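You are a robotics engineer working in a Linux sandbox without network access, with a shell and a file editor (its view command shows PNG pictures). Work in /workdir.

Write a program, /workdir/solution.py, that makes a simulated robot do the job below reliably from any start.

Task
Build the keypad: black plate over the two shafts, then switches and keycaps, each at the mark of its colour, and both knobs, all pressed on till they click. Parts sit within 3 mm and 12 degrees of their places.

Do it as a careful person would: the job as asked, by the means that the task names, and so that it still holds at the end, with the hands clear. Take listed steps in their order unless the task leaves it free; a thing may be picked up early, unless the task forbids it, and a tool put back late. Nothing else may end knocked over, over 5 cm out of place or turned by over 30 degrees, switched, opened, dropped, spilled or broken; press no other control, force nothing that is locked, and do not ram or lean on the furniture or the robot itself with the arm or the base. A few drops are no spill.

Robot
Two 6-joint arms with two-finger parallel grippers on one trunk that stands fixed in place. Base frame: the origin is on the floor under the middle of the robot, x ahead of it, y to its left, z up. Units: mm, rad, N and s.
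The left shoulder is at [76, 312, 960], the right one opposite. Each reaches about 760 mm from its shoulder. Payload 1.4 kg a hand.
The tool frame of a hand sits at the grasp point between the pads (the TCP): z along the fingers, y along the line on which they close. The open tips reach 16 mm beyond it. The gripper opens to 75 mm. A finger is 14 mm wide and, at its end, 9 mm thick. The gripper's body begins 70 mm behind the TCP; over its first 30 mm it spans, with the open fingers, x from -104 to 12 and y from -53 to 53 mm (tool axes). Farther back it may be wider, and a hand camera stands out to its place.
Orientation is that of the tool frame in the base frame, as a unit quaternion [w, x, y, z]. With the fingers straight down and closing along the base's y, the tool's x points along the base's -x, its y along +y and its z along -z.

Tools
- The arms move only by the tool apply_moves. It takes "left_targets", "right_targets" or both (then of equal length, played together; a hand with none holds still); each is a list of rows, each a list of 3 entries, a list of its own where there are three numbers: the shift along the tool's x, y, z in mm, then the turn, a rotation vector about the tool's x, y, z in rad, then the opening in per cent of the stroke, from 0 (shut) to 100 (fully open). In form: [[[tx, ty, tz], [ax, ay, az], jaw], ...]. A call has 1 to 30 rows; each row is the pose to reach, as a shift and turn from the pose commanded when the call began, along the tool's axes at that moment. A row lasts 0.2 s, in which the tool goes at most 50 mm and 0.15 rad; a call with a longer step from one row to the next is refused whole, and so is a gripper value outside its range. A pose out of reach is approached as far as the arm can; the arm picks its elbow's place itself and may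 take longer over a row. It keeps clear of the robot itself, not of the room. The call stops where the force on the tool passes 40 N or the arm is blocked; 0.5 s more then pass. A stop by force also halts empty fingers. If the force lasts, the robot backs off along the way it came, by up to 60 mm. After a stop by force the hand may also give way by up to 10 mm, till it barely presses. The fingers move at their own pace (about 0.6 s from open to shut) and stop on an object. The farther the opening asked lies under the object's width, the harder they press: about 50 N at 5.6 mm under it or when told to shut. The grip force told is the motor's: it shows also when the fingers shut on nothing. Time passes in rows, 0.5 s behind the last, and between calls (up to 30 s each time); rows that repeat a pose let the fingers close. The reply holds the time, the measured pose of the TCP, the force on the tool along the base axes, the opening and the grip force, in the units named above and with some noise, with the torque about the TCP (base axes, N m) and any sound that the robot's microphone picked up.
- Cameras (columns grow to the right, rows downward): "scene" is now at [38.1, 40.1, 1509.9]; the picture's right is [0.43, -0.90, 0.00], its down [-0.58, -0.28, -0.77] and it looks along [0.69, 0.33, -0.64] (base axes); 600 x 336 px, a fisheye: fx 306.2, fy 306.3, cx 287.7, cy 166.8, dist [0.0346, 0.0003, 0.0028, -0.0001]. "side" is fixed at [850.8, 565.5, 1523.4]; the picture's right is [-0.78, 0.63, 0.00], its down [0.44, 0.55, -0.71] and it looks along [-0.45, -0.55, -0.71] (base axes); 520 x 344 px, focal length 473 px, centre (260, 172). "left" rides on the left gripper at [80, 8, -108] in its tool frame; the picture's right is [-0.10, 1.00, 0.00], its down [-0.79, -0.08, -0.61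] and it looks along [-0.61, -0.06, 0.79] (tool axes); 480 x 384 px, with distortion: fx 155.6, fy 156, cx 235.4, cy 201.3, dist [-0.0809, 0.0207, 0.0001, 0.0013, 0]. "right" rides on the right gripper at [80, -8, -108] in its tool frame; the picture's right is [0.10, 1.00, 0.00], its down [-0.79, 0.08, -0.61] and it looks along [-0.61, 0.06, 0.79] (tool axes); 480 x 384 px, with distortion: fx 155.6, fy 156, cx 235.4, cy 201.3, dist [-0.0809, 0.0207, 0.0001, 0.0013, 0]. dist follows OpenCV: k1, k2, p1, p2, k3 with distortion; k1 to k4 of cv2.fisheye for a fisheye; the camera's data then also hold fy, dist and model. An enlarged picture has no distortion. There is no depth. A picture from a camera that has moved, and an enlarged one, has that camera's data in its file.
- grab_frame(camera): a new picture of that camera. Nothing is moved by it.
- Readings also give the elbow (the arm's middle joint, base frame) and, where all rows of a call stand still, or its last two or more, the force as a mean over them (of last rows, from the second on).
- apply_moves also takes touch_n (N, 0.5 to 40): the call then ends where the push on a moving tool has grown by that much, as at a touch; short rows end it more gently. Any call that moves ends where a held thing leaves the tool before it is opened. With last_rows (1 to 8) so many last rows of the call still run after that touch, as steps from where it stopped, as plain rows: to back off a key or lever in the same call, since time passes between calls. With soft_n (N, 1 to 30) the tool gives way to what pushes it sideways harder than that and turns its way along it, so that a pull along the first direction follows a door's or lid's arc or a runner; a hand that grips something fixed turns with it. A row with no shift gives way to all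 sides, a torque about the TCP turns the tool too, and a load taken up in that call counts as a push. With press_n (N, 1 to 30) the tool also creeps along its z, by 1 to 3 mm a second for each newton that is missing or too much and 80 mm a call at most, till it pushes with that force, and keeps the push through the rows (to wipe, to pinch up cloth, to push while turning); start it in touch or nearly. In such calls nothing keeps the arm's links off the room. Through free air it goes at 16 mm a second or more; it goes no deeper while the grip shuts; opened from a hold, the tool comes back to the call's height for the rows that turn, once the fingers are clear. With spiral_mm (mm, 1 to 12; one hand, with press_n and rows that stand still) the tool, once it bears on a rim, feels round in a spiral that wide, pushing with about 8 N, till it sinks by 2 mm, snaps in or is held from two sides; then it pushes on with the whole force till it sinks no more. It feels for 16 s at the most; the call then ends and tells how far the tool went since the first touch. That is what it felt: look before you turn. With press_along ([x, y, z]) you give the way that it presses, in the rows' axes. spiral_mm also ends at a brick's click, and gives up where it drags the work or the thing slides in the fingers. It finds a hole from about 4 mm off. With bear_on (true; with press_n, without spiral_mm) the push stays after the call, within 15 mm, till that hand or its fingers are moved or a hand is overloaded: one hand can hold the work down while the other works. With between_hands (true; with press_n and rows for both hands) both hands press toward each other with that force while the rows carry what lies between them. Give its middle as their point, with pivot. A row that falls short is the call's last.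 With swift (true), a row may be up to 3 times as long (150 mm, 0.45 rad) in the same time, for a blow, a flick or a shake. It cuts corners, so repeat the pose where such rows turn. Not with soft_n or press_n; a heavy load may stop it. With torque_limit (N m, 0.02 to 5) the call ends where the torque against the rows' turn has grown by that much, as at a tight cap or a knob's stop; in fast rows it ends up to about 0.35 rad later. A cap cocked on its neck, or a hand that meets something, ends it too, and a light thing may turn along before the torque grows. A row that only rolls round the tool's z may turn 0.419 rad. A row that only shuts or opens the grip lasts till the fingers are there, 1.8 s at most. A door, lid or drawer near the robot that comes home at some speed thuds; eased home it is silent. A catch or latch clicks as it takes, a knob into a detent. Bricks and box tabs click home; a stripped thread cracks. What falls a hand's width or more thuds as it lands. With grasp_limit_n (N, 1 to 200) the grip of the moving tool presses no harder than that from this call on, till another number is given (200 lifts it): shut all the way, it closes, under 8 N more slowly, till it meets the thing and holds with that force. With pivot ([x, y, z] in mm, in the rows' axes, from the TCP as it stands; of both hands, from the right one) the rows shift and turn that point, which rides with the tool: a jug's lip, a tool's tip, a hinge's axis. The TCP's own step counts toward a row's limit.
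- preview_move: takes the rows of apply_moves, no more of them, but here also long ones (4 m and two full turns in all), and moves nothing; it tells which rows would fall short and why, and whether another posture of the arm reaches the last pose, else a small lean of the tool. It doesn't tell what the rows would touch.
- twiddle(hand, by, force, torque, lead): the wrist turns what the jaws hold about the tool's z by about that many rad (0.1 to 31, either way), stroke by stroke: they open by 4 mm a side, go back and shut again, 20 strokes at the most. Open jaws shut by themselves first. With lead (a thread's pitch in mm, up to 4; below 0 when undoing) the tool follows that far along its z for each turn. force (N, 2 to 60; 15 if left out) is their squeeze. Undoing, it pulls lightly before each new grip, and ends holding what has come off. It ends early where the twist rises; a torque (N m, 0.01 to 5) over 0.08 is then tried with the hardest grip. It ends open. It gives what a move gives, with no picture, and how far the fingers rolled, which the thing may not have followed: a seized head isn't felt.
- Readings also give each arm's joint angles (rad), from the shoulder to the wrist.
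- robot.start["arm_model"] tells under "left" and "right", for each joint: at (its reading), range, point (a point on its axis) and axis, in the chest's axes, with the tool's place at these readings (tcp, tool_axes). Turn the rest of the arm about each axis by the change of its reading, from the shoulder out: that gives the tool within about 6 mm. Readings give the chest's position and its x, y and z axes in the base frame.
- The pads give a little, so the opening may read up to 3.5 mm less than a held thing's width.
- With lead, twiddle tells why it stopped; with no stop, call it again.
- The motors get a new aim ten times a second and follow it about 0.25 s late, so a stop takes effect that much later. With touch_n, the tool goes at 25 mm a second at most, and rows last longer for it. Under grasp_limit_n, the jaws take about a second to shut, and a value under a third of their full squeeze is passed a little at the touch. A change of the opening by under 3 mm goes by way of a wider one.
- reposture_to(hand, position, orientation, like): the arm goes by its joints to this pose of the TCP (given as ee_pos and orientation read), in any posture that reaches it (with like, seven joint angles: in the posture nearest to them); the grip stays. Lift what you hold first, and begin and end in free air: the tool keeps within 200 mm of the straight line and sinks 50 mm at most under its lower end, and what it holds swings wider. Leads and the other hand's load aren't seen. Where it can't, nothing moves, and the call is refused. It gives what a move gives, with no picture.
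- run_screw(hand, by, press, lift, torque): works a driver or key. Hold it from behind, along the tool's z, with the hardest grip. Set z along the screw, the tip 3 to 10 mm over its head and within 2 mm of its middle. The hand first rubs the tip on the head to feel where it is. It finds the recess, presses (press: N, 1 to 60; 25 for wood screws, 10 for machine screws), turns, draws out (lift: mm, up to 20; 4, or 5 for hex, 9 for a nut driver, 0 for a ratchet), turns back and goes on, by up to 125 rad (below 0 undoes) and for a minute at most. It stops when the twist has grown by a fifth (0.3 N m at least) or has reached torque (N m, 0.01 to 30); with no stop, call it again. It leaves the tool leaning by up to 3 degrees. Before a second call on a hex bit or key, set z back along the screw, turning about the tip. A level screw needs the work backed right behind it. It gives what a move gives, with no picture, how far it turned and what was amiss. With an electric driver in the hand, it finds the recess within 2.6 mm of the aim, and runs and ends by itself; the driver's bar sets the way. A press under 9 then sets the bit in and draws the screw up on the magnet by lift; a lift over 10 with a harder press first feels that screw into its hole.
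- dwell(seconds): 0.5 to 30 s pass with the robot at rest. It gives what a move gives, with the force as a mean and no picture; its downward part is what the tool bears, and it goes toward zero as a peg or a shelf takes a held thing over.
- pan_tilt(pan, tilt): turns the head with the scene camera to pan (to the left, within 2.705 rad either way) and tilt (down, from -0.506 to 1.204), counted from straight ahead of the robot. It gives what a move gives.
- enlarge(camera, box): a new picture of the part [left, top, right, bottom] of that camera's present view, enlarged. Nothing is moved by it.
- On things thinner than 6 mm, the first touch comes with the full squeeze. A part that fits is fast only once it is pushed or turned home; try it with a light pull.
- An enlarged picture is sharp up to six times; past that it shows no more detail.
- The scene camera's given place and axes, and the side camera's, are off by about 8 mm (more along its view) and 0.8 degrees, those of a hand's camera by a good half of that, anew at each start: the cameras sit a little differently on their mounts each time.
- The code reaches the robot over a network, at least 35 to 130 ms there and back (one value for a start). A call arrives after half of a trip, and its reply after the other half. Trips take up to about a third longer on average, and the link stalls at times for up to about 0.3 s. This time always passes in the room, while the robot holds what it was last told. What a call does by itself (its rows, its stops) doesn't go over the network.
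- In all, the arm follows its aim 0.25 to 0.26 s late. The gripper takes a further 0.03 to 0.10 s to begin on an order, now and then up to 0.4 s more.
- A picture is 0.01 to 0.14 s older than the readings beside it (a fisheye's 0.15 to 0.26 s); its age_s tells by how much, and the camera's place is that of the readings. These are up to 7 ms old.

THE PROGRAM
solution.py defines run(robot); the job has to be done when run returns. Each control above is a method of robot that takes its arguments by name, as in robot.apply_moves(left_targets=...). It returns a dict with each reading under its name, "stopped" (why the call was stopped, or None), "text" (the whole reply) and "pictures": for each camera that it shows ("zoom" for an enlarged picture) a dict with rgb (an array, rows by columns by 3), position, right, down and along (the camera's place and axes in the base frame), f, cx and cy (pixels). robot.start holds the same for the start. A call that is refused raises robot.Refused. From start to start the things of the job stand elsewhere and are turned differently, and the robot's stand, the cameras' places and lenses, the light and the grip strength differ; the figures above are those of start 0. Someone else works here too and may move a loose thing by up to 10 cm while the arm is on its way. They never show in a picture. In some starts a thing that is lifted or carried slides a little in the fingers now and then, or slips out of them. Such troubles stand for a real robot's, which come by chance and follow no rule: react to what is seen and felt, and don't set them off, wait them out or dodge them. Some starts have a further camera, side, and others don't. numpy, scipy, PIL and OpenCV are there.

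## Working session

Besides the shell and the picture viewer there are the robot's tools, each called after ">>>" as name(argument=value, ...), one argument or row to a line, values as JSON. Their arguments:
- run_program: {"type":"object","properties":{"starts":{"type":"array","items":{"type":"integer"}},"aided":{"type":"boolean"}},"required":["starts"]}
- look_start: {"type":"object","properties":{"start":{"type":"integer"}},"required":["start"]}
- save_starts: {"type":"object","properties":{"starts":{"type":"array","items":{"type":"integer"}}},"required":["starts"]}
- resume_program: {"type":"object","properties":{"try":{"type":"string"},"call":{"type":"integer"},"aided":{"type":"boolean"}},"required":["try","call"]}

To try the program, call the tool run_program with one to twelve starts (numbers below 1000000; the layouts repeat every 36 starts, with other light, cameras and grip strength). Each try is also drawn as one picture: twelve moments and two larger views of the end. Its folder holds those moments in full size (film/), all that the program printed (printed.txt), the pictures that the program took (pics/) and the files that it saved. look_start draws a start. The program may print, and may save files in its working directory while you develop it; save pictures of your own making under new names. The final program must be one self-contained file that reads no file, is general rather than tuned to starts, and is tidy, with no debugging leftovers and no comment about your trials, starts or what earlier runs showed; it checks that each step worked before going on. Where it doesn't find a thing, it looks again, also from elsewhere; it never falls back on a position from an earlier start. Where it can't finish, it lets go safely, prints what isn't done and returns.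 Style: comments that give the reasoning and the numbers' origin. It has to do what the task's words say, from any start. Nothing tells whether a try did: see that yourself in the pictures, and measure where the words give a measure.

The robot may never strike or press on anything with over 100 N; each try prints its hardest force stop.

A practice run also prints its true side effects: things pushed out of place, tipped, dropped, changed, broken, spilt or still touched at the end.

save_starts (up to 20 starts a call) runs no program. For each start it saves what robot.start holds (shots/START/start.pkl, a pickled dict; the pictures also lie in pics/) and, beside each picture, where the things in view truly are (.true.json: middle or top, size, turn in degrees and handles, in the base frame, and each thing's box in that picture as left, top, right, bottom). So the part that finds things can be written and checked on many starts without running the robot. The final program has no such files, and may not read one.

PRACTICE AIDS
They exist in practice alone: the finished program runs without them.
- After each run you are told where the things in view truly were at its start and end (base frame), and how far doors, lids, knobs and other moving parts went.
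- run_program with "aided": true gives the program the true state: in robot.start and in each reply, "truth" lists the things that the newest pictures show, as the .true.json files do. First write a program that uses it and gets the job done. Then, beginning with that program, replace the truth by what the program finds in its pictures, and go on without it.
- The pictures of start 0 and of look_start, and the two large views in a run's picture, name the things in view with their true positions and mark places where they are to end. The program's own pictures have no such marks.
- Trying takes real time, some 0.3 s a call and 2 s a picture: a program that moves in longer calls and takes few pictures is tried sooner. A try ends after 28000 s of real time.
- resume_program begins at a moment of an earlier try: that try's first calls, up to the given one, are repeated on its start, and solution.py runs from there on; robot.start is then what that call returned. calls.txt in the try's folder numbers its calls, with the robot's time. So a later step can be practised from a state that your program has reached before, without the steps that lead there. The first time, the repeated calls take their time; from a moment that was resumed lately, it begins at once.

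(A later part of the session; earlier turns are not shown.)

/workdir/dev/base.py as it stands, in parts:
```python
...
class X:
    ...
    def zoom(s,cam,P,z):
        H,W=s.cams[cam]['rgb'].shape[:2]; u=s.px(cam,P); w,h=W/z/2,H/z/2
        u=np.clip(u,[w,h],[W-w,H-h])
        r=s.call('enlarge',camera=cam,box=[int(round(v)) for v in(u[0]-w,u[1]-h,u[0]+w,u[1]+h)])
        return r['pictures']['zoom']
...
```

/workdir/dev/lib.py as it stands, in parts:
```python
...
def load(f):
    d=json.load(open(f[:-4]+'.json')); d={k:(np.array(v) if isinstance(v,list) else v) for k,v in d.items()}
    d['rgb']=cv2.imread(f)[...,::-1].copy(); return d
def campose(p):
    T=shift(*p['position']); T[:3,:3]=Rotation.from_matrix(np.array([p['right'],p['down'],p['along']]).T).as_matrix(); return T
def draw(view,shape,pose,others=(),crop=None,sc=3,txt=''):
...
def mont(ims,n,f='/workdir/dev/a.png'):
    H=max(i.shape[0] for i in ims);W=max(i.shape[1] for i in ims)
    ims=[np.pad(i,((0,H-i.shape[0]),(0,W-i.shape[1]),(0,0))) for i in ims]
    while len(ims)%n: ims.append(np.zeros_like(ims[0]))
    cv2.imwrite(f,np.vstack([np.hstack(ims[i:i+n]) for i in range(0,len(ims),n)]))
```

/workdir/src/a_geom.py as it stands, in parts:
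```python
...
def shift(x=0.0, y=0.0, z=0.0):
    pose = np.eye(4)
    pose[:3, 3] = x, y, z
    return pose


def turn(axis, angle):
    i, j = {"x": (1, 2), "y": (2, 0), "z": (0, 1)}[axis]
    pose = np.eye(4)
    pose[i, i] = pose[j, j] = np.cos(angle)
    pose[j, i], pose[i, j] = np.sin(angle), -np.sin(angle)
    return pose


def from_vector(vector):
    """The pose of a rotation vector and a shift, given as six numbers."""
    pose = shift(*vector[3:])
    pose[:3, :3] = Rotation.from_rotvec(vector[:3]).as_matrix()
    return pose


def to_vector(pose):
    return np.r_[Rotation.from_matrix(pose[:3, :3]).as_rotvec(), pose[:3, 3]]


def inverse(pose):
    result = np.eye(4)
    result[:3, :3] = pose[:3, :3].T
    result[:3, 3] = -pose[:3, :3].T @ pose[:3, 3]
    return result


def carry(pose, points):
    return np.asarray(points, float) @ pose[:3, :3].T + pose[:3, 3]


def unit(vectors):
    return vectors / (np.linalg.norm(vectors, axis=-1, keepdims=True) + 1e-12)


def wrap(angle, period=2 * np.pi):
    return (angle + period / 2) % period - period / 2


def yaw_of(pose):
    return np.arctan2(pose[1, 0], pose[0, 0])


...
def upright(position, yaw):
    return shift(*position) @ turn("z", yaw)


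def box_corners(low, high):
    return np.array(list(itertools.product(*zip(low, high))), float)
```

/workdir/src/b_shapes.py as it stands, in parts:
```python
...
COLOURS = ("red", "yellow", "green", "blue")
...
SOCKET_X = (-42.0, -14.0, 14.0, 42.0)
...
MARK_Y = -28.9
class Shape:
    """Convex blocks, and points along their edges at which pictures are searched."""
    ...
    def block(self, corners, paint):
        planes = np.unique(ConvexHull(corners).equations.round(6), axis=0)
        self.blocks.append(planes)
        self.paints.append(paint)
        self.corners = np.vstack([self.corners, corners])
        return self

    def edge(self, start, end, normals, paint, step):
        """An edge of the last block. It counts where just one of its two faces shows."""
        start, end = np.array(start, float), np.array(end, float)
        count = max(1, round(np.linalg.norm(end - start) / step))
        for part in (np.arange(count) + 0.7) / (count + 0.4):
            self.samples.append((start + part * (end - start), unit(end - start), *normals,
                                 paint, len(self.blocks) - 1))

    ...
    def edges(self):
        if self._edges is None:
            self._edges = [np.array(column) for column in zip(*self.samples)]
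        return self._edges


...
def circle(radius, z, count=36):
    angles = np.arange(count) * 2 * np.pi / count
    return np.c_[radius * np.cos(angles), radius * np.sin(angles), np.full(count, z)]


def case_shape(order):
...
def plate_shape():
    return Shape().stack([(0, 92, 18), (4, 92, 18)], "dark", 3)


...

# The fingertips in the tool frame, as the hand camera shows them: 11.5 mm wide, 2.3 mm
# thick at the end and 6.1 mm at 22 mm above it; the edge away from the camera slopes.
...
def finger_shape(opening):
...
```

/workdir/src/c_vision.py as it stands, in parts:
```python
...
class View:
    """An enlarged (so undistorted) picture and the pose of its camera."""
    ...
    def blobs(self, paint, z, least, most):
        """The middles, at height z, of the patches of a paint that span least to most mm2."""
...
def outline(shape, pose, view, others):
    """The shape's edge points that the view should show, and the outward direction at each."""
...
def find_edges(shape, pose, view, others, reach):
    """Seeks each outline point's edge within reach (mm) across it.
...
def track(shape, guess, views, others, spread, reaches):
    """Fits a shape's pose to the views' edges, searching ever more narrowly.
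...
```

View /workdir/dev/a.png

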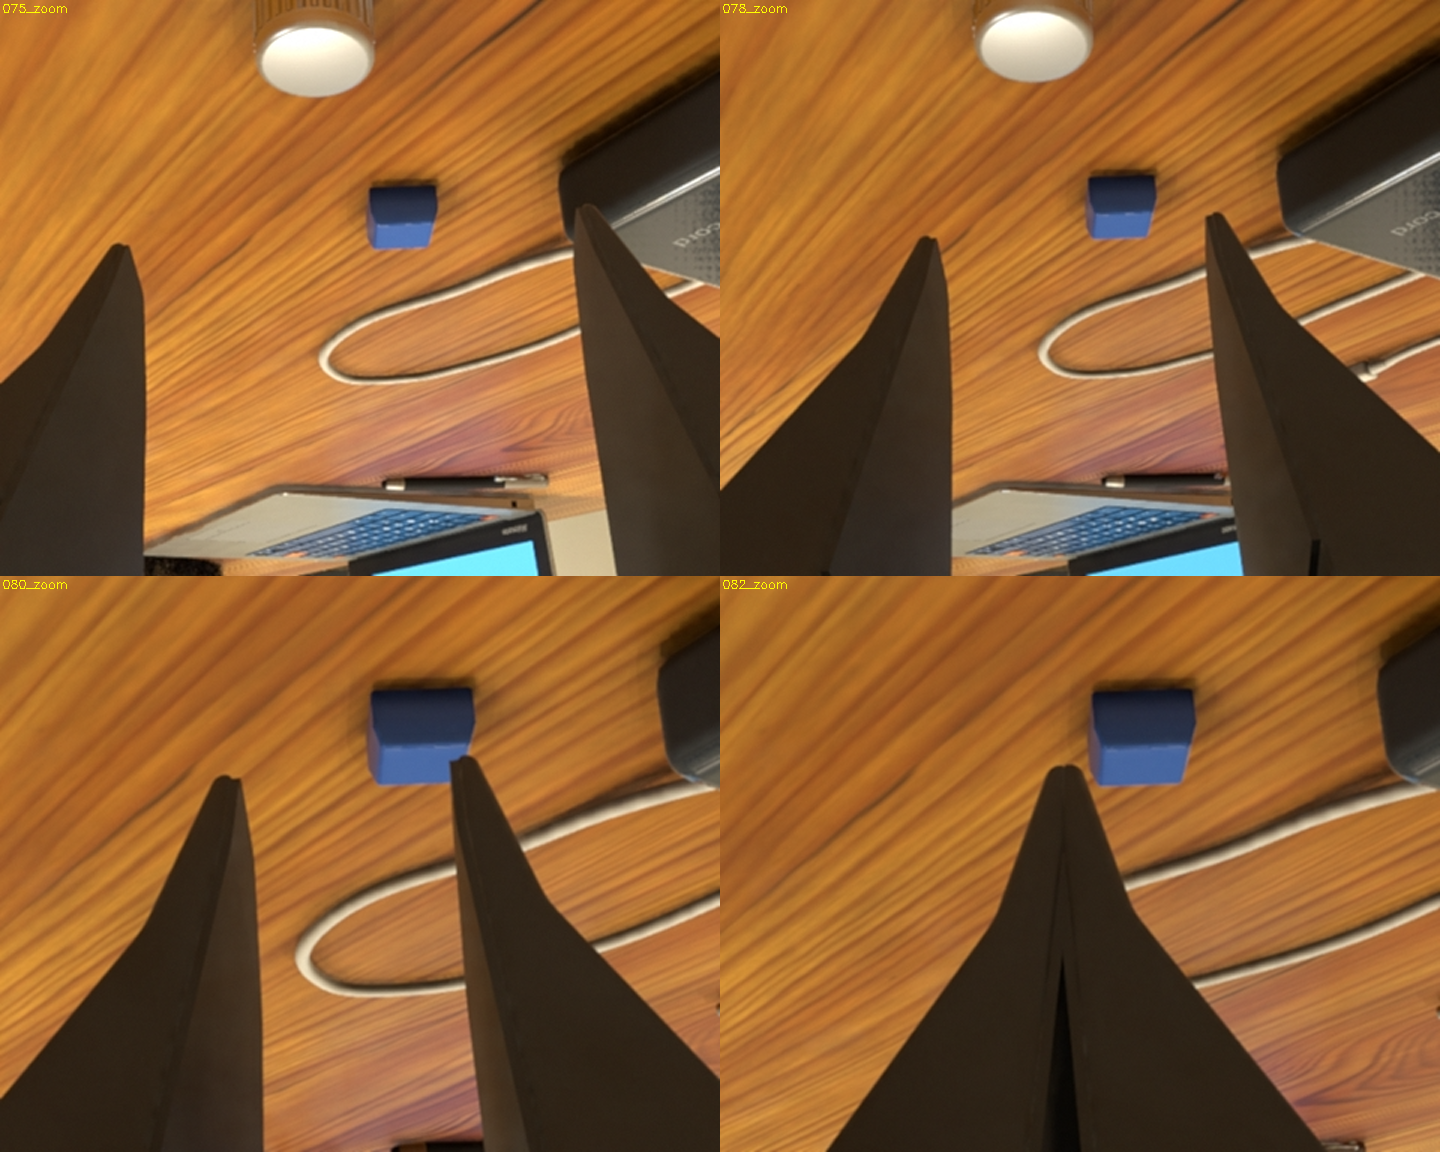

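```bash
cd /workdir && cat > src/d_arm.py <<'EOF'


# ------------------------------------------------------------------ the arms

def camera_pose(picture):
    pose = shift(*picture["position"])
    axes = np.array([picture["right"], picture["down"], picture["along"]]).T
    pose[:3, :3] = Rotation.from_matrix(axes).as_matrix()
    return pose


def enlarge_on(robot, camera, lens, local):
    """An enlarged picture that holds these points (camera's frame), up to the sharp six times."""
    local = np.array(local, float)
    local[:, 2] = np.maximum(local[:, 2], 0.4 * np.hypot(local[:, 0], local[:, 1]))
    matrix = np.array([[lens["f"], 0, lens["cx"]], [0, lens["fy"], lens["cy"]], [0, 0, 1]])
    project = cv2.fisheye.projectPoints if len(lens["dist"]) == 4 else cv2.projectPoints
    pixels = project(local[None], np.zeros(3), np.zeros(3), matrix, np.array(lens["dist"], float))[0]
    size = np.array(lens["rgb"].shape[1::-1], float)
    pixels = pixels.reshape(-1, 2).clip(0, size)
    half = size / 2 * np.clip((np.ptp(pixels, axis=0) / size).max(), 1 / 6, 1)
    middle = np.clip((pixels.min(0) + pixels.max(0)) / 2, half, size - half)
    box = [int(round(value)) for value in (*(middle - half), *(middle + half))]
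    return robot.enlarge(camera=camera, box=box)["pictures"]["zoom"]


def hand_pose(position, heading, tilt):
    """Fingers down but leaning by tilt toward heading, closing level; the camera trails."""
    return upright(position, heading) @ turn("y", np.pi - tilt)


class Arm:
    """One arm. Its poses are true ones: the read pose, put right by the joints' offsets."""

    # Lengths and ranges from robot.start["arm_model"]: azimuth, shoulder, elbow (0 is
    # straight), pitch, yaw, roll. The azimuth is kept to the front and the arm's own side.
    UPPER, FORE, WRIST, BEND = 264.0, 252.3, 73.6, 0.2402
    LOW = np.array([-1.9, -1.536, 0.0, -1.536, -1.536, -2.059])
    HIGH = np.array([1.9, 2.059, 2.814, 1.536, 1.536, 2.059])
    TO_TCP = shift(44, 0, 166.6)
    STROKE = 75.0

    def __init__(self, robot, hand):
        self.robot, self.hand = robot, hand
        self.side = 1 if hand == "left" else -1
        self.root = np.array(robot.start["chest position"]) + (60, 300 * self.side, 0)
        self.offsets = np.zeros(6)
        self.jaw = self.STROKE
        self.note(robot.start)
        self.lens = robot.start["pictures"][hand]
        self.given_mount = inverse(self.read) @ camera_pose(self.lens)
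        self.mount = self.given_mount

    def note(self, reply):
        w, x, y, z = reply[f"{self.hand}_orientation"]
        self.read = shift(*reply[f"{self.hand}_ee_pos"])
        self.read[:3, :3] = Rotation.from_quat([x, y, z, w]).as_matrix()
        self.opening = reply[f"{self.hand}_grip_width"]
        return reply

    def forward(self, joints):
        azimuth, shoulder, elbow, pitch, yaw, roll = joints
        return (upright(self.root, azimuth) @ shift(20) @ turn("y", shoulder) @ shift(z=self.UPPER)
                @ turn("y", elbow) @ shift(z=self.FORE) @ turn("y", pitch + self.BEND)
                @ shift(z=self.WRIST) @ turn("x", -yaw) @ turn("z", roll) @ self.TO_TCP)

    def solve(self, pose):
        """The joint angles for a pose, and how many mm the arm is short of full stretch."""
        wrist = pose[:3, 3] - pose[:3, :3] @ self.TO_TCP[:3, 3] - self.root
        azimuth = np.arctan2(wrist[1], wrist[0])
        axes = turn("z", -azimuth)[:3, :3] @ pose[:3, :3]
        slope = np.arctan2(axes[0, 2], axes[2, 2]) % (2 * np.pi)
        out = np.hypot(wrist[0], wrist[1]) - 20 - self.WRIST * np.sin(slope)
        high = wrist[2] - self.WRIST * np.cos(slope)
        span = np.hypot(out, high)
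        elbow = np.arccos(np.clip((span ** 2 - self.UPPER ** 2 - self.FORE ** 2)
                                  / (2 * self.UPPER * self.FORE), -1, 1))
        shoulder = np.arctan2(out, high) - np.arctan2(self.FORE * np.sin(elbow),
                                                      self.UPPER + self.FORE * np.cos(elbow))
        joints = [azimuth, shoulder, elbow, slope - shoulder - elbow - self.BEND,
                  np.arcsin(np.clip(axes[1, 2], -1, 1)), np.arctan2(axes[1, 0], axes[1, 1])]
        return np.array(joints), self.UPPER + self.FORE - span

    def offset(self, pose, offsets):
        joints = self.solve(pose)[0]
        return self.forward(joints + offsets) @ inverse(self.forward(joints)) @ pose

    @property
    def pose(self):
        return self.offset(self.read, self.offsets)

    def as_read(self, pose):
        """What the motors will read at a true pose; the second pass takes out the first's error."""
        read = self.offset(pose, -self.offsets)
        return read @ inverse(self.offset(read, self.offsets)) @ pose

    def follow(self, poses, jaw=None, **options):
        """Runs through the poses, a row each. The rows count from the commanded pose, but are
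        reckoned from the read one: so every call also makes up for the sag that has built up."""
        self.jaw = self.jaw if jaw is None else float(np.clip(jaw, 0, self.STROKE))
        origin, reads = self.read, [self.as_read(pose) for pose in poses]
        while reads:
            steps = [to_vector(inverse(origin) @ read) for read in reads[:30]]
            rows = [[step[3:].tolist(), step[:3].tolist(), 100 * self.jaw / self.STROKE] for step in steps]
            reply = self.note(self.robot.apply_moves(**{f"{self.hand}_targets": rows}, **options))
            log("  call", self.hand, len(rows), options, remarks(reply))  # DBG
            if reply["stopped"]:
                break
            origin, reads = reads[len(rows) - 1], reads[30:]
        return reply

    def line(self, goal, pace=30.0, rest=1, **options):
        """A straight move at pace mm a row, and rest rows at its end to settle."""
        start = self.pose
        way = to_vector(inverse(start) @ goal)
        count = int(np.ceil(max(np.linalg.norm(way[3:]) / pace, np.linalg.norm(way[:3]) / 0.1, 1e-3)))
        parts = [*np.linspace(0, 1, count + 1)[1:], *[1.0] * rest]
        return self.follow([start @ from_vector(way * part) for part in parts], **options)

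    def swing(self, start, goal):
        """Poses from start to goal by even turns of the joints, which stay in range that way.
        Where that would dip under the straight line, they are raised to it."""
        first, last = self.solve(self.as_read(start))[0], self.solve(self.as_read(goal))[0]
        for count in itertools.count(2):
            poses = []
            for part in np.linspace(0, 1, count + 1):
                eased = part - 0.5 * np.sin(2 * np.pi * part) / (2 * np.pi)
                pose = self.forward(first + eased * (last - first) + self.offsets)
                pose[2, 3] = max(pose[2, 3], start[2, 3] + eased * (goal[2, 3] - start[2, 3]))
                poses.append(pose)
            poses[0], poses[-1] = start, goal
            steps = np.array([to_vector(inverse(a) @ b) for a, b in zip(poses, poses[1:])])
            # A row may go 50 mm and 0.15 rad.
            if np.linalg.norm(steps[:, 3:], axis=1).max() < 44 and np.linalg.norm(steps[:, :3], axis=1).max() < 0.135:
                return poses[1:]

    def grip(self, jaw, rows=3, **options):
        return self.follow([self.pose] * rows, jaw, **options)

    def look(self, points):
        """A view from the hand's camera that holds these points."""
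        local = carry(inverse(self.pose @ self.mount), points)
        picture = enlarge_on(self.robot, self.hand, self.lens, local)
        self.read = camera_pose(picture) @ inverse(self.given_mount)
        return View(picture, self.pose @ self.mount)

    def fingers(self):
        return finger_shape(self.opening), self.pose
EOF
cat > dev/build.py <<'EOF'
import sys,glob,re
# python3 dev/build.py [final] [extra files...]
final='final' in sys.argv
extra=[a for a in sys.argv[1:] if a!='final']
src=''.join(open(f).read() for f in sorted(glob.glob('/workdir/src/[a-y]_*.py')))
if final:
    src=''.join(l for l in src.splitlines(True) if '# DBG' not in l)
else:
    src+=open('/workdir/dev/dbg.py').read()
for e in extra: src+='\n\n'+open(e).read()
open('/workdir/solution.py','w').write(src)
compile(src,'solution.py','exec')
print(len(src.splitlines()),'lines')
EOF
cat > dev/dbg.py <<'EOF'


import pickle, time
np.set_printoptions(precision=2, suppress=True, linewidth=200)
_count = {"n": 0, "img": 0}
def log(*a):
    a = [round(float(x), 2) if isinstance(x, (float, np.floating)) else x for x in a]
    print(*a, file=open("log.txt", "a"))
def remarks(r):
    ex = {a: b for a, b in r.items() if not any(a.endswith(e) for e in ("_pos", "orientation", "_force", "torque", "width", "angles", "elbow", "position", "axes", "tilt", "truth", "pictures", "text", "clock", "mean force")) and b is not None}
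    return f"t={r['clock']} " + (str(ex) if ex else "")
def pv(T):
    v = to_vector(T); return f"{v[3:]} {v[:3] / DEG}"
def sketch(view, shape, pose, others=(), txt="", sc=2):
    im = cv2.resize(view.rgb.clip(0, 255).astype(np.uint8)[..., ::-1], None, fx=sc, fy=sc, interpolation=cv2.INTER_CUBIC); im = (255 * (im / 255) ** .75).astype(np.uint8)
    P, N, S, D = find_edges(shape, pose, view, others, .7)
    W = carry(pose, P); m = ((W - view.eye) * N).sum(1)
    for w, n, mm, d in zip(W, N, m, D):
        u = (view.pixels(w) + .5) * sc; cv2.circle(im, tuple(u.astype(int).tolist()), 1, (255, 255, 0), -1)
        if d > .3:
            u = (view.pixels(w - n * mm) + .5) * sc; cv2.circle(im, tuple(u.astype(int).tolist()), 1, (255, 0, 255) if abs(mm) > .3 else (0, 255, 0), -1)
    cv2.putText(im, txt, (2, 14), 0, .55, (255, 255, 255), 1)
    _count["img"] += 1
    cv2.imwrite("fit_%03d.jpg" % _count["img"], im)
    return _count["img"]
EOF
python3 - <<'EOF'
import pickle,numpy as np
d=pickle.load(open('/workdir/shots/5/start.pkl','rb'))
print(d.keys()); 
for c,p in d['pictures'].items(): print(c,{k:v for k,v in p.items() if k!='rgb'})
print(d['arm_model']['left']['range'],d['arm_model']['right']['range'])
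import sys; sys.path.insert(0,'/workdir/dev')
from lib import *
class R: start=d
for h in('left','right'):
    a=Arm(R,h); print(a.solve(a.read),d[h+'_joint angles'],to_vector(inverse(a.read)@a.forward(a.solve(a.read)[0])),a.mount)
    q=np.array([.3,.5,1.2,.7,.5,-1.]); print(a.solve(a.forward(q)))
print(hand_pose([0,0,0],0,.3))
EOF
```

```text
dict_keys(['stopped', 'text', 'clock', 'left_ee_pos', 'left_orientation', 'left_wrist_force', 'left_wrist_torque', 'left_grip_width', 'left_finger_force', 'left_joint angles', 'left_elbow', 'right_ee_pos', 'right_orientation', 'right_wrist_force', 'right_wrist_torque', 'right_grip_width', 'right_finger_force', 'right_joint angles', 'right_elbow', 'chest position', 'chest axes', 'head pan, tilt', 'pictures', 'arm_model'])
scene {'position': array([  34.2,  -51.3, 1500.5]), 'right': array([-0.5379, -0.843 ,  0.    ]), 'down': array([-0.575 ,  0.3669, -0.7313]), 'along': array([ 0.6165, -0.3934, -0.682 ]), 'f': 306.2, 'cx': 287.7, 'cy': 166.8, 'fy': 306.3, 'dist': array([ 0.0346,  0.0003,  0.0028, -0.0001]), 'model': 'fisheye', 'age_s': 0.208}
right {'position': array([ 218.6, -156.6, 1089.2]), 'right': array([-0.1009,  0.9949,  0.0068]), 'down': array([0.7872, 0.0756, 0.6121]), 'along': array([ 0.6085,  0.0671, -0.7907]), 'f': 155.6, 'cx': 235.4, 'cy': 201.3, 'fy': 156.0, 'dist': array([-0.0809,  0.0207,  0.0001,  0.0013,  0.    ]), 'model': 'radial', 'age_s': 0.019}
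left {'position': array([ 235.6,  116.2, 1088.8]), 'right': array([1.004e-01, 9.949e-01, 6.000e-04]), 'down': array([ 0.7833, -0.0794,  0.6165]), 'along': array([ 0.6134, -0.0614, -0.7873]), 'f': 155.6, 'cx': 235.4, 'cy': 201.3, 'fy': 156.0, 'dist': array([-0.0809,  0.0207,  0.0001,  0.0013,  0.    ]), 'model': 'radial', 'age_s': 0.027}
side {'position': array([ 726.5,  251.1, 1569.6]), 'right': array([-0.6464,  0.763 ,  0.    ]), 'down': array([ 0.6382,  0.5407, -0.548 ]), 'along': array([-0.4181, -0.3542, -0.8365]), 'f': 384.5, 'cx': 260.0, 'cy': 172.0, 'age_s': 0.018}
[[-2.58309, 3.01942], [-1.53589, 2.05949], [0.0, 0.0], [0.03491, 3.05433], [-1.53589, 1.53589], [0.03491, 3.10669], [-2.05949, 2.05949]] [[-2.58309, 3.01942], [-1.53589, 2.05949], [0.0, 0.0], [0.03491, 3.05433], [-1.53589, 1.53589], [0.03491, 3.10669], [-2.05949, 2.05949]]
(array([-0.57,  0.32,  1.21,  1.37,  0.  , -0.57]), np.float64(91.7747745925322)) [0.569, 0.319, 0.0, 1.449, 1.368, 1.574, 0.565] [-0.  0.  0.  0. -0. -0.] [[  -0.1    -0.79   -0.61   79.97]
 [   1.     -0.08   -0.06    6.94]
 [  -0.     -0.61    0.79 -108.38]
 [   0.      0.      0.      1.  ]]
(array([ 0.3,  0.5,  1.2,  0.7,  0.5, -1. ]), np.float64(90.12801494237397))
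(array([0.49, 0.19, 1.38, 1.33, 0.01, 0.49]), np.float64(118.1920212570065)) [0.492, 0.183, 0.0, 1.623, 1.333, 1.564, 0.489] [-0. -0. -0.  0. -0. -0.] [[   0.1    -0.79   -0.61   80.05]
 [   1.      0.08    0.06   -8.23]
 [  -0.     -0.61    0.79 -108.49]
 [   0.      0.      0.      1.  ]]
(array([ 0.3,  0.5,  1.2,  0.7,  0.5, -1. ]), np.float64(90.12801494237397))
[[-0.96  0.    0.3   0.  ]
 [ 0.    1.    0.    0.  ]
 [-0.3   0.   -0.96  0.  ]
 [ 0.    0.    0.    1.  ]]
```

```bash
cd /workdir/dev && python3 - <<'EOF'
from lib import *
M={'left':[],'right':[]}
for s in range(36):
    class R: start=pickle.load(open(f'/workdir/shots/{s}/start.pkl','rb'))
    for h in M:
        a=Arm(R,h); M[h].append(to_vector(a.mount))
for h in M:
    m=np.array(M[h]); print(h,m.mean(0)*[1/DEG,1/DEG,1/DEG,1,1,1],m.std(0)*[1/DEG,1/DEG,1/DEG,1,1,1]); np.set_printoptions(precision=4); print(from_vector(m.mean(0)))
log=pickle.load(open('../runs/006_start3/log.pkl','rb')); files=sorted(glob.glob('../runs/006_start3/pics/*zoom.png')); idx=[i for i,l in enumerate(log) if l[0]=='enlarge']
print(log[idx[0]][2].keys())
E=[]
for f,i in zip(files,idx):
    h=log[i][1]['camera']
    if h!='left' or log[i-1][0]!='apply_moves': continue
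    a=Arm(R,h); a.note(log[i-1][2]); c=campose(load(f))
    q=np.array(log[i-1][2]['left_joint angles']); fq=a.forward([-q[0],q[1],q[3]-.2402,q[4],q[5]-np.pi/2,-q[6]])
    mm=from_vector(np.mean(M[h],0))
    E.append(np.r_[to_vector(inverse(a.read)@c@inverse(mm)),to_vector(inverse(fq)@c@inverse(mm))]*np.tile([1/DEG,1/DEG,1/DEG,1,1,1],2))
np.set_printoptions(precision=2);print(np.mean(E,0),'\n',np.std(E,0))
EOF
```

```text
left [ -28.44  -31.38   91.77   79.88    7.94 -108.16] [0.08 0.07 0.07 0.58 0.45 0.18]
[[  -0.0977   -0.787    -0.6092   79.875 ]
 [   0.9952   -0.0772   -0.06      7.9417]
 [   0.0002   -0.6122    0.7907 -108.1587]
 [   0.        0.        0.        1.    ]]
right [ -30.5444  -27.7424   81.104    79.884    -7.8233 -108.2606] [0.0713 0.0694 0.064  0.3092 0.1868 0.2956]
[[   0.0972   -0.787    -0.6092   79.884 ]
 [   0.9953    0.0772    0.0592   -7.8233]
 [   0.0004   -0.6121    0.7908 -108.2606]
 [   0.        0.        0.        1.    ]]
dict_keys(['stopped', 'text', '2.72 times; it has an f, cx and cy of its own', 'truth'])
[ 0.02  0.01  0.06 -0.15  0.17  0.08  0.01 -0.    0.07 -0.23  0.13  0.22] 
 [0.05 0.04 0.07 0.34 0.35 0.2  0.05 0.06 0.06 0.39 0.47 0.26]
```

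```bash
cd /workdir && python3 - <<'EOF'
import re
s=open('src/b_shapes.py').read()
i=s.index('# The fingertips in the tool frame')
s=s[:i]+'''# The fingertips in the tool frame, as the hand camera shows them: 11.5 mm wide, about 2 mm
# thick at the end and 6 mm at 26 mm above it; the edge away from the camera slopes.
TIP_Z, TIP_FRONT, TIP_BACK = 16.0, 6.0, -5.5


def finger_shape(opening, s=(2.0, -10, 6.0, 24)):
    shape = Shape()
    sections = [(TIP_Z, TIP_BACK, s[0]), (s[1], -28, s[2]), (-45, -70, s[3])]
    for side, pair in itertools.product((-1, 1), zip(sections, sections[1:])):
        shape.block(np.vstack([box_corners((back, side * opening / 2, z),
                                           (TIP_FRONT, side * (opening / 2 + thick), z))
                               for z, back, thick in pair]), "dark")
        start, end = (np.array([TIP_FRONT, side * (opening / 2 + thick), z]) for z, _, thick in pair)
        front = np.array([1.0, 0, 0])
        shape.edge(start, end + (0 if start[2] == TIP_Z else 0.6) * (start - end),
                   (front, unit(side * np.cross(front, end - start))), "dark", 1.5)
        if start[2] == TIP_Z:
            shape.edge(start - (0, side * 1.6, 0), start - (0, side * 0.5, 0), (front, UP), "dark", 0.25)
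    return shape
'''
open('src/b_shapes.py','w').write(s)
s=open('src/d_arm.py').read()
s=s.replace('''        self.given_mount = inverse(self.read) @ camera_pose(self.lens)
''','''        # The camera's place and axes on the gripper, as the robot's data give them.
        right, along = np.array([(-0.0975 * self.side, 0.9952, 0), (-0.6092, -0.0597 * self.side, 0.7908)])
        self.given_mount = camera_pose({"position": (80, 8 * self.side, -108), "right": right,
                                        "down": np.cross(along, right), "along": along})
''')
open('src/d_arm.py','w').write(s)
EOF
cd dev && cat > t10.py <<'EOF'
from lib import *
class R: start=pickle.load(open(f'/workdir/shots/3/start.pkl','rb'))
a=Arm(R,'left')
log=pickle.load(open('../runs/007_start3/log.pkl','rb')); files=sorted(glob.glob('../runs/007_start3/pics/*zoom.png')); idx=[i for i,l in enumerate(log) if l[0]=='enlarge']
V=[(View(load(f),a.given_mount),log[i-1][2]['left_grip_width']) for f,i in list(zip(files,idx))[-4:]]
ims=[]
for v,w in V:
    sh=finger_shape(w); T,q=track(sh,np.eye(4),[v],[],[.008,.008,.008,5,5,5],(7,4,2,1,.6)); print(w,to_vector(T)*[57,57,57,1,1,1],q); ims.append(draw(v,sh,T,sc=1.6))
mont(ims,2)
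EOF
python3 t10.py
```

```text
74.9 [-0.12  0.07  0.23 -0.63 -1.46  4.48] 0.848375217448253
44.9 [-0.01  0.29  0.08  0.52 -1.32  2.51] 0.875
23.0 [ 0.04  0.19  0.09  3.16 -0.91 -1.85] 0.8617994586626689
0.0 [ 0.05  0.34 -0.03  3.56 -0.78 -2.84] 0.875
```

View /workdir/dev/a.png

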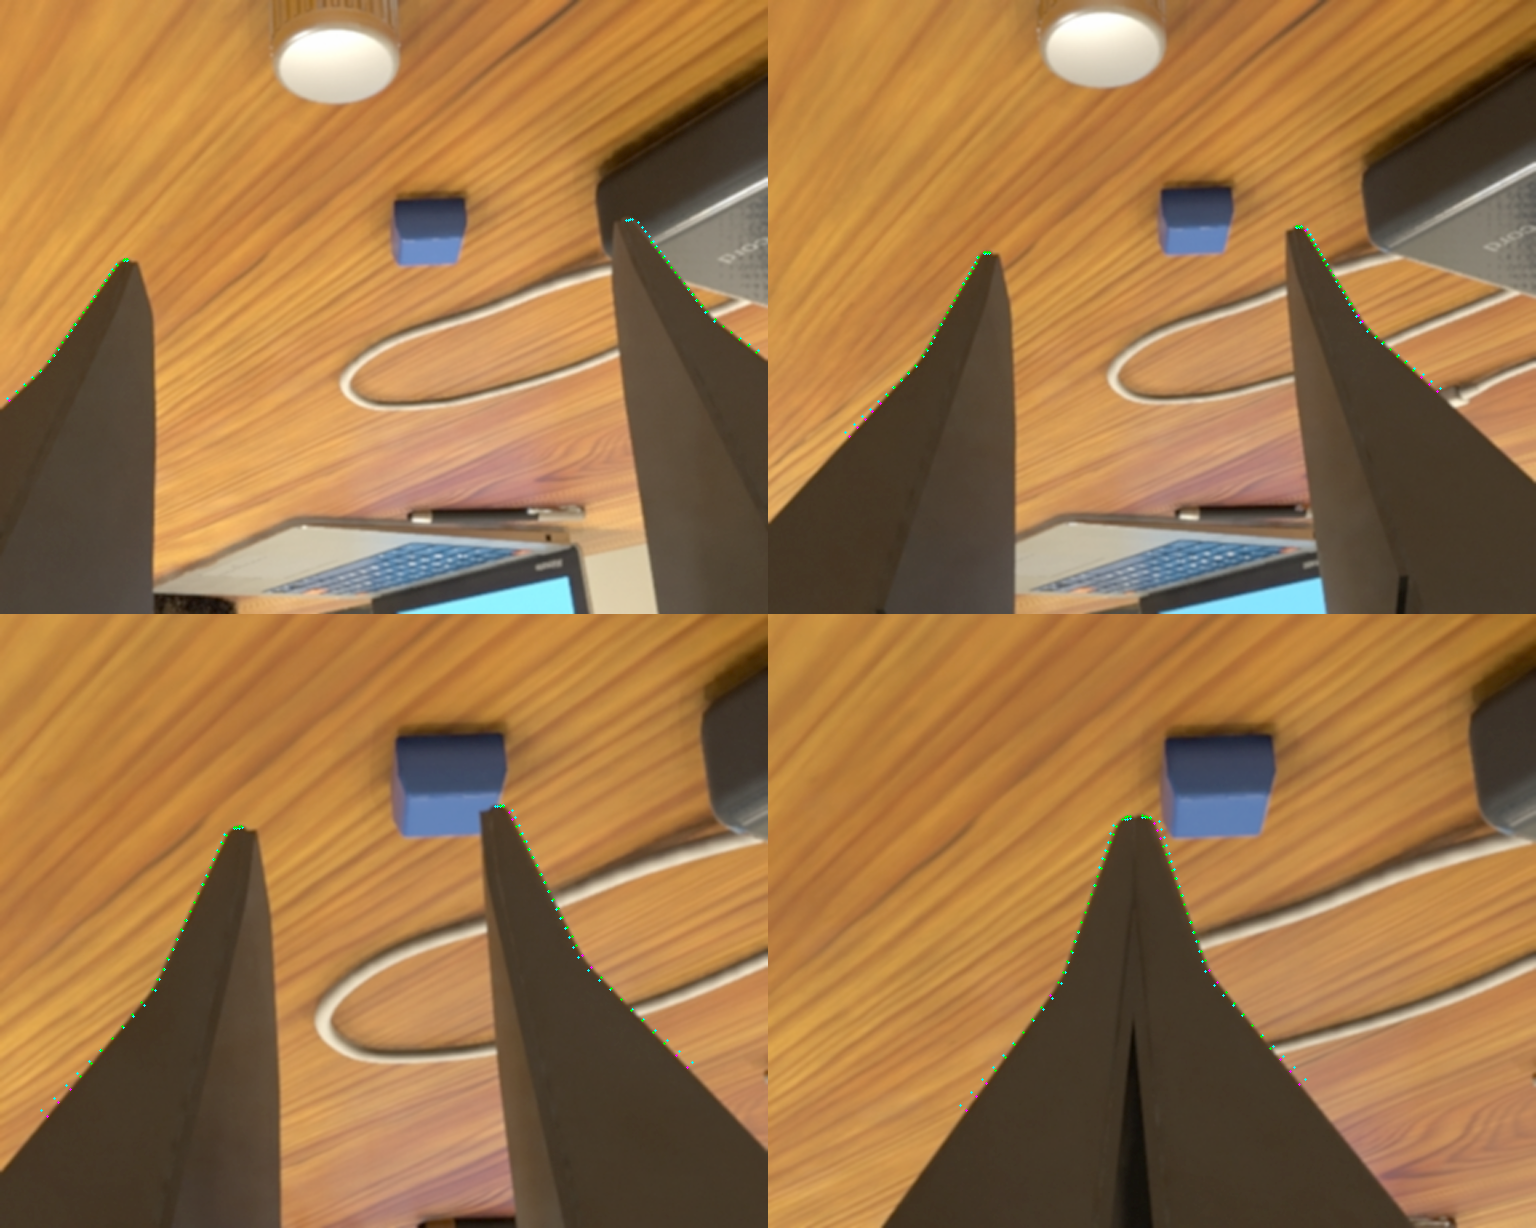

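```bash
cd /workdir/dev && cat >> lib.py <<'EOF'
def fit_shapes(make,x0,steps,prior,iters=6,reach=.7,verbose=True):
    """make(x)-> list of (shape,pose,view,others); Gauss-Newton with edge planes held fixed"""
    x=np.array(x0,float); steps=np.array(steps,float); prior=np.array(prior,float)
    for it in range(iters):
        items=make(x); data=[]
        for sh,T,v,o in items:
            ch,_=outline(sh,T,v,o); P,N,S,D=find_edges(sh,T,v,o,reach); data.append((ch,N,S,D,len(sh.edges[0])))
        def res(x):
            out=[]
            for (sh,T,v,o),(ch,N,S,D,n) in zip(make(x),data):
                if len(sh.edges[0])!=n: return None
                out.append(((carry(T,sh.edges[0][ch])-v.eye)*N).sum(1))
            return np.concatenate(out)
        r=res(x); D=np.concatenate([d[3] for d in data]); J=[]
        for k in range(len(x)):
            for sg in(1,-1):
                y=x.copy(); y[k]+=sg*steps[k]; rr=res(y)
                if rr is not None: J.append((rr-r)/(sg*steps[k])); break
            else: J.append(0*r)
        J=np.array(J).T; w=D/(1+(r/.15)**2)/.2**2
        H=J.T*w@J+np.diag(1/prior**2)
        x=x+np.linalg.solve(H,-J.T@(w*r)-(x-x0)/prior**2)
        if verbose: print(it,np.sqrt(np.average(r**2,weights=w)).round(3),np.mean(D*(abs(r)<.25)).round(2))
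    return x,np.sqrt(np.diag(np.linalg.inv(H)))
EOF
cat >> t10.py <<'EOF'
x,sd=fit_shapes(lambda x:[(finger_shape(w,x[:4]),from_vector(x[4:]),v,[]) for v,w in V],[2.2,-10,6.2,24,0,0,0,0,-1.3,3],[1e-3]*4+[1e-5]*3+[1e-3]*3,[1,5,2,5,.005,.005,.005,9,9,9],iters=12,reach=1)
print(x,sd)
for v,w in V:
    sh=finger_shape(w,x[:4]); T,q=track(sh,np.eye(4),[v],[],[.002,.002,.008,5,5,5],(7,4,2,1,.6)); print(w,to_vector(T)*[57,57,57,1,1,1],q)
EOF
python3 t10.py
```

```text
74.9 [-0.12  0.07  0.23 -0.63 -1.46  4.48] 0.848375217448253
44.9 [-0.01  0.29  0.08  0.52 -1.32  2.51] 0.875
23.0 [ 0.04  0.19  0.09  3.16 -0.91 -1.85] 0.8617994586626689
0.0 [ 0.05  0.34 -0.03  3.56 -0.78 -2.84] 0.875
0 0.201 0.47
1 0.174 0.61
2 0.166 0.62
3 0.16 0.62
4 0.154 0.62
5 0.149 0.63
6 0.146 0.62
7 0.144 0.62
8 0.144 0.62
9 0.143 0.62
10 0.143 0.62
11 0.143 0.62
[  1.65 -10.81   6.45  21.1    0.    -0.     0.     0.06  -1.27   3.65] [0.07 0.49 0.12 0.41 0.   0.   0.   0.14 0.03 0.28]
74.9 [ 0.01  0.02  0.02 -0.76 -1.63  5.09] 0.8429564452368365
44.9 [ 0.03 -0.   -0.01  0.54 -1.32  2.73] 1.0
23.0 [ 0.05 -0.03 -0.24  2.77 -0.96 -0.5 ] 0.930280942808498
0.0 [ 0.06  0.04 -0.18  0.8  -1.12  2.23] 1.0
```

```bash
cd /workdir && sed -i 's/s=(2.0, -10, 6.0, 24)/s=(1.8, -10.5, 6.4, 21.5)/' src/b_shapes.py && cat > dev/x1.py <<'EOF'
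def tq(robot, name, k=0):
    t = [t for t in robot.start["truth"] if t["name"] == name][k]
    return upright([*t["centre"][:2], t["foot_top_z"][0]], t["yaw"] * DEG)

def around(shape, pose, margin):
    c = shape.corners
    return carry(pose, box_corners(c.min(0) - margin, c.max(0) + margin))

def travel(arm, goal, height=850, jaw=None):
    start = arm.pose
    a = shift(z=max(0, height - start[2, 3])) @ start
    b = shift(z=max(0, height - goal[2, 3])) @ goal
    poses = arm.swing(start, a) + arm.swing(a, b) + [b]
    arm.follow(poses, jaw)
    arm.line(goal, 15)

def settle(arm, goal, tol=(.6, 1.2), tries=4):
    for _ in range(tries):
        e = arm.pose[:3, 3] - goal[:3, 3]
        if np.hypot(e[0], e[1]) < tol[0] and abs(e[2]) < tol[1]: break
        arm.line(goal, 10)
    log("settled", arm.pose[:3, 3] - goal[:3, 3], to_vector(inverse(goal) @ arm.pose)[:3] / DEG)

def cal_mount(arm):
    v = arm.look(carry(arm.pose, box_corners((0, -55, -15), (6, 55, 22))))
    sh = finger_shape(75)
    T, q = track(sh, arm.pose, [v], [], [.002, .002, .008, 6, 6, 6], (9, 5, 2, 1, .6))
    d = inverse(arm.pose) @ T
    log("mount", pv(d), q, sketch(v, sh, T))
    arm.mount = inverse(d) @ arm.mount

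def marks_pose(v, guess):
    P = []; Q = []
    for x, c in zip(SOCKET_X, COLOURS):
        b = v.blobs(c, guess[2, 3], 120, 600); m = carry(guess, [x, MARK_Y, 0])
        if b:
            b = min(b, key=lambda p: np.linalg.norm(p - m))
            if np.linalg.norm(b - m) < 40: P.append([x, MARK_Y, 0]); Q.append(b)
    P = np.array(P); Q = np.array(Q)
    d = np.polyfit(P[:, 0], Q, 1)[0]; T = upright([0, 0, 0], np.arctan2(d[1], d[0]))
    c = v.eye + (Q.mean(0) - v.eye) / np.linalg.norm(d)
    T[:3, 3] = c - carry(T, P.mean(0))
    return T

def calibrate(arm, case, poses):
    data = []; sh = case_shape(COLOURS)
    for k, P in enumerate(poses):
        travel(arm, P)
        if k == 0: cal_mount(arm)
        v = arm.look(around(sh, case, 25 if k == 0 else 10))
        g = marks_pose(v, case) if k < 2 else case
        T, q = track(sh, g, [v], [arm.fingers()], [.08, .08, .1, 15, 15, 15], (8, 6, 4, 2, 1, .6))
        log("case", pv(T), q, sketch(v, sh, T, [arm.fingers()]))
        data.append((arm.read, inverse(arm.pose) @ T))
        def res(x):
            C = upright(x[6:9], x[9])
            return np.r_[np.concatenate([to_vector(inverse(C) @ arm.offset(r, x[:6]) @ from_vector(np.r_[x[10:13], 0, 0, 0]) @ t) / [.005, .005, .005, 1, 1, 1] for r, t in data]), x[:6] / [.01, .015, .015, .05, .05, .05], x[10:13] / .008]
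        x = least_squares(res, np.r_[arm.offsets, T[:3, 3], yaw_of(T), 0, 0, 0], x_scale=[.01] * 6 + [1] * 3 + [.01] * 4).x
        arm.offsets = x[:6]; case = upright(x[6:9], x[9])
        log("cal", x[:6] / DEG, x[6:9], x[9] / DEG, x[10:] / DEG, np.std(res(x)))
    arm.mount = from_vector(np.r_[x[10:13], 0, 0, 0]) @ arm.mount
    return case

def grasp_pose(part, heading, tilt, low):
    T = hand_pose([0, 0, 0], heading, tilt)
    p = part[:3, 3] - carry(T, [0, 0, 11.5])
    p[2] = part[2, 3] + low - min(carry(T, [(TIP_FRONT, 0, TIP_Z), (TIP_BACK, 0, TIP_Z)])[:, 2])
    return shift(*p) @ T

def see(arm, sh, guess, spread, reaches, margin=4, others=(), tag=""):
    v = arm.look(around(sh, guess, margin)); o = [arm.fingers(), *others]
    T, q = track(sh, guess, [v], o, spread, reaches)
    log("see", tag, pv(T), "moved", pv(inverse(guess) @ T), q, sketch(v, sh, T, o, tag))
    return T

def pick(arm, sh, part, heading, tilt, low, width, period=np.pi / 2, paint=None):
    hd = lambda T: heading + (wrap(yaw_of(T) - heading, period) if period else 0)
    travel(arm, shift(z=30) @ grasp_pose(part, hd(part), tilt, low), jaw=width + 16)
    if paint:
        v = arm.look(around(sh, part, 15)); zc = 15.5 if paint == "pale" else 8
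        b = min(v.blobs(paint, part[2, 3] + zc, 100, 600), key=lambda p: np.linalg.norm(p - part[:3, 3]))
        part = upright(b - zc * UP, yaw_of(part))
    part = see(arm, sh, part, [.01, .01, .2, 5, 5, 3], (4, 2, 1, .6) if paint else (8, 5, 3, 2, 1, .6), tag="hover")
    G = grasp_pose(part, hd(part), tilt, low)
    arm.line(shift(z=14) @ G, 10); arm.line(G, 5)
    part = see(arm, sh, part, [.01, .01, .2, 5, 5, 3], (3, 2, 1, .6), tag="down")
    G = grasp_pose(part, hd(part), tilt, low); settle(arm, G)
    part = see(arm, sh, part, [.01, .01, .2, 5, 5, 3], (3, 2, 1, .6), tag="ready")
    r = arm.grip(0, 4); log("gripped", r[arm.hand + "_grip_width"], r[arm.hand + "_finger_force"])
    held = inverse(arm.pose) @ part; log("held0", pv(held))
    arm.line(shift(z=30) @ arm.pose, 10)
    T = see(arm, sh, arm.pose @ held, [.05, .05, .05, 2, 2, 2], (2, 1, .6), tag="held"); held = inverse(arm.pose) @ T
    log("held1", pv(held))
    return held

CS = case_shape(COLOURS)
def hover(arm, sh, held, case, seat, h, others=(), period=np.pi / 2, heading=None):
    def goal(case):
        S = case @ seat
        G = S @ inverse(held)
        k = wrap(heading - np.arctan2(-G[0, 1], G[1, 1]))
        k = k - wrap(k, period) if period else k
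        return S @ turn("z", k) @ inverse(held)
    travel(arm, shift(z=h + 12) @ goal(case))
    for hh in (h + 3, h):
        case = see(arm, CS, case, [.02, .02, .03, 5, 5, 5], (5, 3, 1.5, .7), 6, [(sh, arm.pose @ held), *[(s, case @ p) for s, p in others]], "case")
        arm.line(shift(z=hh) @ goal(case), 8); settle(arm, shift(z=hh) @ goal(case))
    return case, goal(case)

def state(arm, sh, held, case, seat, others=()):
    case = see(arm, CS, case, [.02, .02, .03, 5, 5, 5], (3, 1.5, .7), 6, [(sh, arm.pose @ held), *[(s, case @ p) for s, p in others]], "case")
    T = see(arm, sh, arm.pose @ held, [.05, .05, .05, 2, 2, 2], (2, 1, .6), tag="held")
    log("STATE by held", pv(inverse(case @ seat) @ arm.pose @ held), "seen", pv(inverse(case @ seat) @ T))
    return case

def press(arm, force, rows=10, **k):
    down = arm.pose[:3, :3].T @ -UP; p0 = arm.pose
    r = arm.follow([arm.pose] * rows, press_n=force, press_along=down.tolist(), **k)
    log("PRESS", force, k, "moved", arm.pose[:3, 3] - p0[:3, 3], "F", r[arm.hand + "_wrist_force"], r["text"][-260:].replace("\n", " | "))
    return r

def start_up(robot):
    L = Arm(robot, "left"); R = Arm(robot, "right")
    travel(R, hand_pose([200, -530, 1050], -60 * DEG, 10 * DEG))
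    case = shift(z=16) @ tq(robot, "keypad case"); a = yaw_of(case) + np.pi / 2; C = case[:3, 3]
    e = np.array([np.cos(a), np.sin(a), 0])
    case = calibrate(L, case, [hand_pose(C + UP * z + e * d, a + h * DEG, t * DEG) for z, d, h, t in ((110, 0, 0, 10), (75, 15, 0, 30), (75, 0, -55, 20), (75, 0, 30, 5), (70, 0, -80, 30))])
    return L, case, a

def run(robot):
    L, case, a = start_up(robot)
    sh = plate_shape()
    held = pick(L, sh, tq(robot, "black switch plate"), a, 10 * DEG, -2, 36, np.pi)
    case, G = hover(L, sh, held, case, np.eye(4), 24, period=np.pi, heading=a)
    case = state(L, sh, held, case, np.eye(4))
    L.line(shift(z=10) @ G, 4, touch_n=10)
    case = state(L, sh, held, case, np.eye(4))
    press(L, 8)
    case = state(L, sh, held, case, np.eye(4))
    L.grip(50); L.line(shift(z=25) @ L.pose, 10); L.grip(0)
    case = see(L, CS, case, [.02, .02, .03, 5, 5, 5], (3, 1.5, .7), 6, [(sh, case)], "case")
    T = see(L, sh, case, [.05, .05, .05, 2, 2, 2], (2, 1, .6), tag="plate"); log("plate in case", pv(inverse(case) @ T))
    L.line(grasp_pose(case, a, 10 * DEG, 8), 8)
    for f in (8, 15, 25):
        press(L, f)
    L.line(shift(z=25) @ L.pose, 10)
    case = see(L, CS, case, [.02, .02, .03, 5, 5, 5], (3, 1.5, .7), 6, [(sh, case)], "case")
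    T = see(L, sh, case, [.05, .05, .05, 2, 2, 2], (2, 1, .6), tag="plate"); log("plate in case", pv(inverse(case) @ T))
    L.look(carry(case, box_corners((-55, -20, 0), (0, 20, 0))))
    L.look(carry(case, box_corners((-95, -20, 0), (-60, 20, 20))))
EOF
python3 dev/build.py dev/x1.py
```

```text
716 lines
```

>>> run_program(
  starts=[3],
  aided=true,
)

```text
start 3: the program ran to its end; ended at 97 s after 69 calls; force stops 0; side effects: kp case is still touched; picture: runs/008_start3/film.png
truly, at the start (base frame, mm): keypad case middle [427.0, 67.0, 778.0], turned -87.0 degrees; black switch plate middle [291.0, 51.0, 774.0], turned -85.0 degrees; red key switch middle [344.0, 142.0, 771.0], turned 88.0 degrees; yellow key switch middle [445.0, 199.0, 771.0], turned 40.0 degrees; green key switch middle [319.0, 275.0, 771.0], turned 121.0 degrees; blue key switch middle [285.0, 204.0, 771.0], turned 35.0 degrees; red keycap middle [322.0, -87.0, 765.0], turned -130.0 degrees; yellow keycap middle [352.0, 43.0, 765.0], turned -90.0 degrees; green keycap middle [374.0, -137.0, 765.0], turned 15.0 degrees; blue keycap middle [555.0, -138.0, 765.0], turned -58.0 degrees; silver knob middle [492.0, -80.0, 768.0], turned 106.0 degrees; silver knob middle [409.0, -199.0, 768.0], turned 9.0 degrees; plate rest middle [291.0, 51.0, 766.0], turned -85.0 degrees; folded glasses middle [528.0, 70.0, 781.0], turned -86.0 degrees; glasses case middle [580.0, 250.0, 780.0], turned -80.0 degrees; power bank middle [615.0, -30.0, 772.0], turned -90.0 degrees
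truly, at the end (base frame, mm): keypad case middle [427.0, 67.0, 778.0], turned -87.0 degrees; black switch plate middle [485.0, 72.0, 762.0], turned 94.0 degrees; red key switch middle [344.0, 142.0, 771.0], turned 88.0 degrees; yellow key switch middle [445.0, 199.0, 771.0], turned 40.0 degrees; green key switch middle [319.0, 275.0, 771.0], turned 121.0 degrees; blue key switch middle [285.0, 204.0, 771.0], turned 35.0 degrees; red keycap middle [322.0, -87.0, 765.0], turned -130.0 degrees; yellow keycap middle [352.0, 43.0, 765.0], turned -90.0 degrees; green keycap middle [374.0, -137.0, 765.0], turned 15.0 degrees; blue keycap middle [555.0, -138.0, 765.0], turned -58.0 degrees; silver knob middle [492.0, -80.0, 768.0], turned 106.0 degrees; silver knob middle [409.0, -199.0, 768.0], turned 9.0 degrees; folded glasses middle [531.0, 71.0, 781.0], turned -85.0 degrees; plate rest middle [291.0, 51.0, 766.0], turned -85.0 degrees; power bank middle [615.0, -30.0, 772.0], turned -90.0 degrees; glasses case middle [580.0, 250.0, 780.0], turned -80.0 degrees
```

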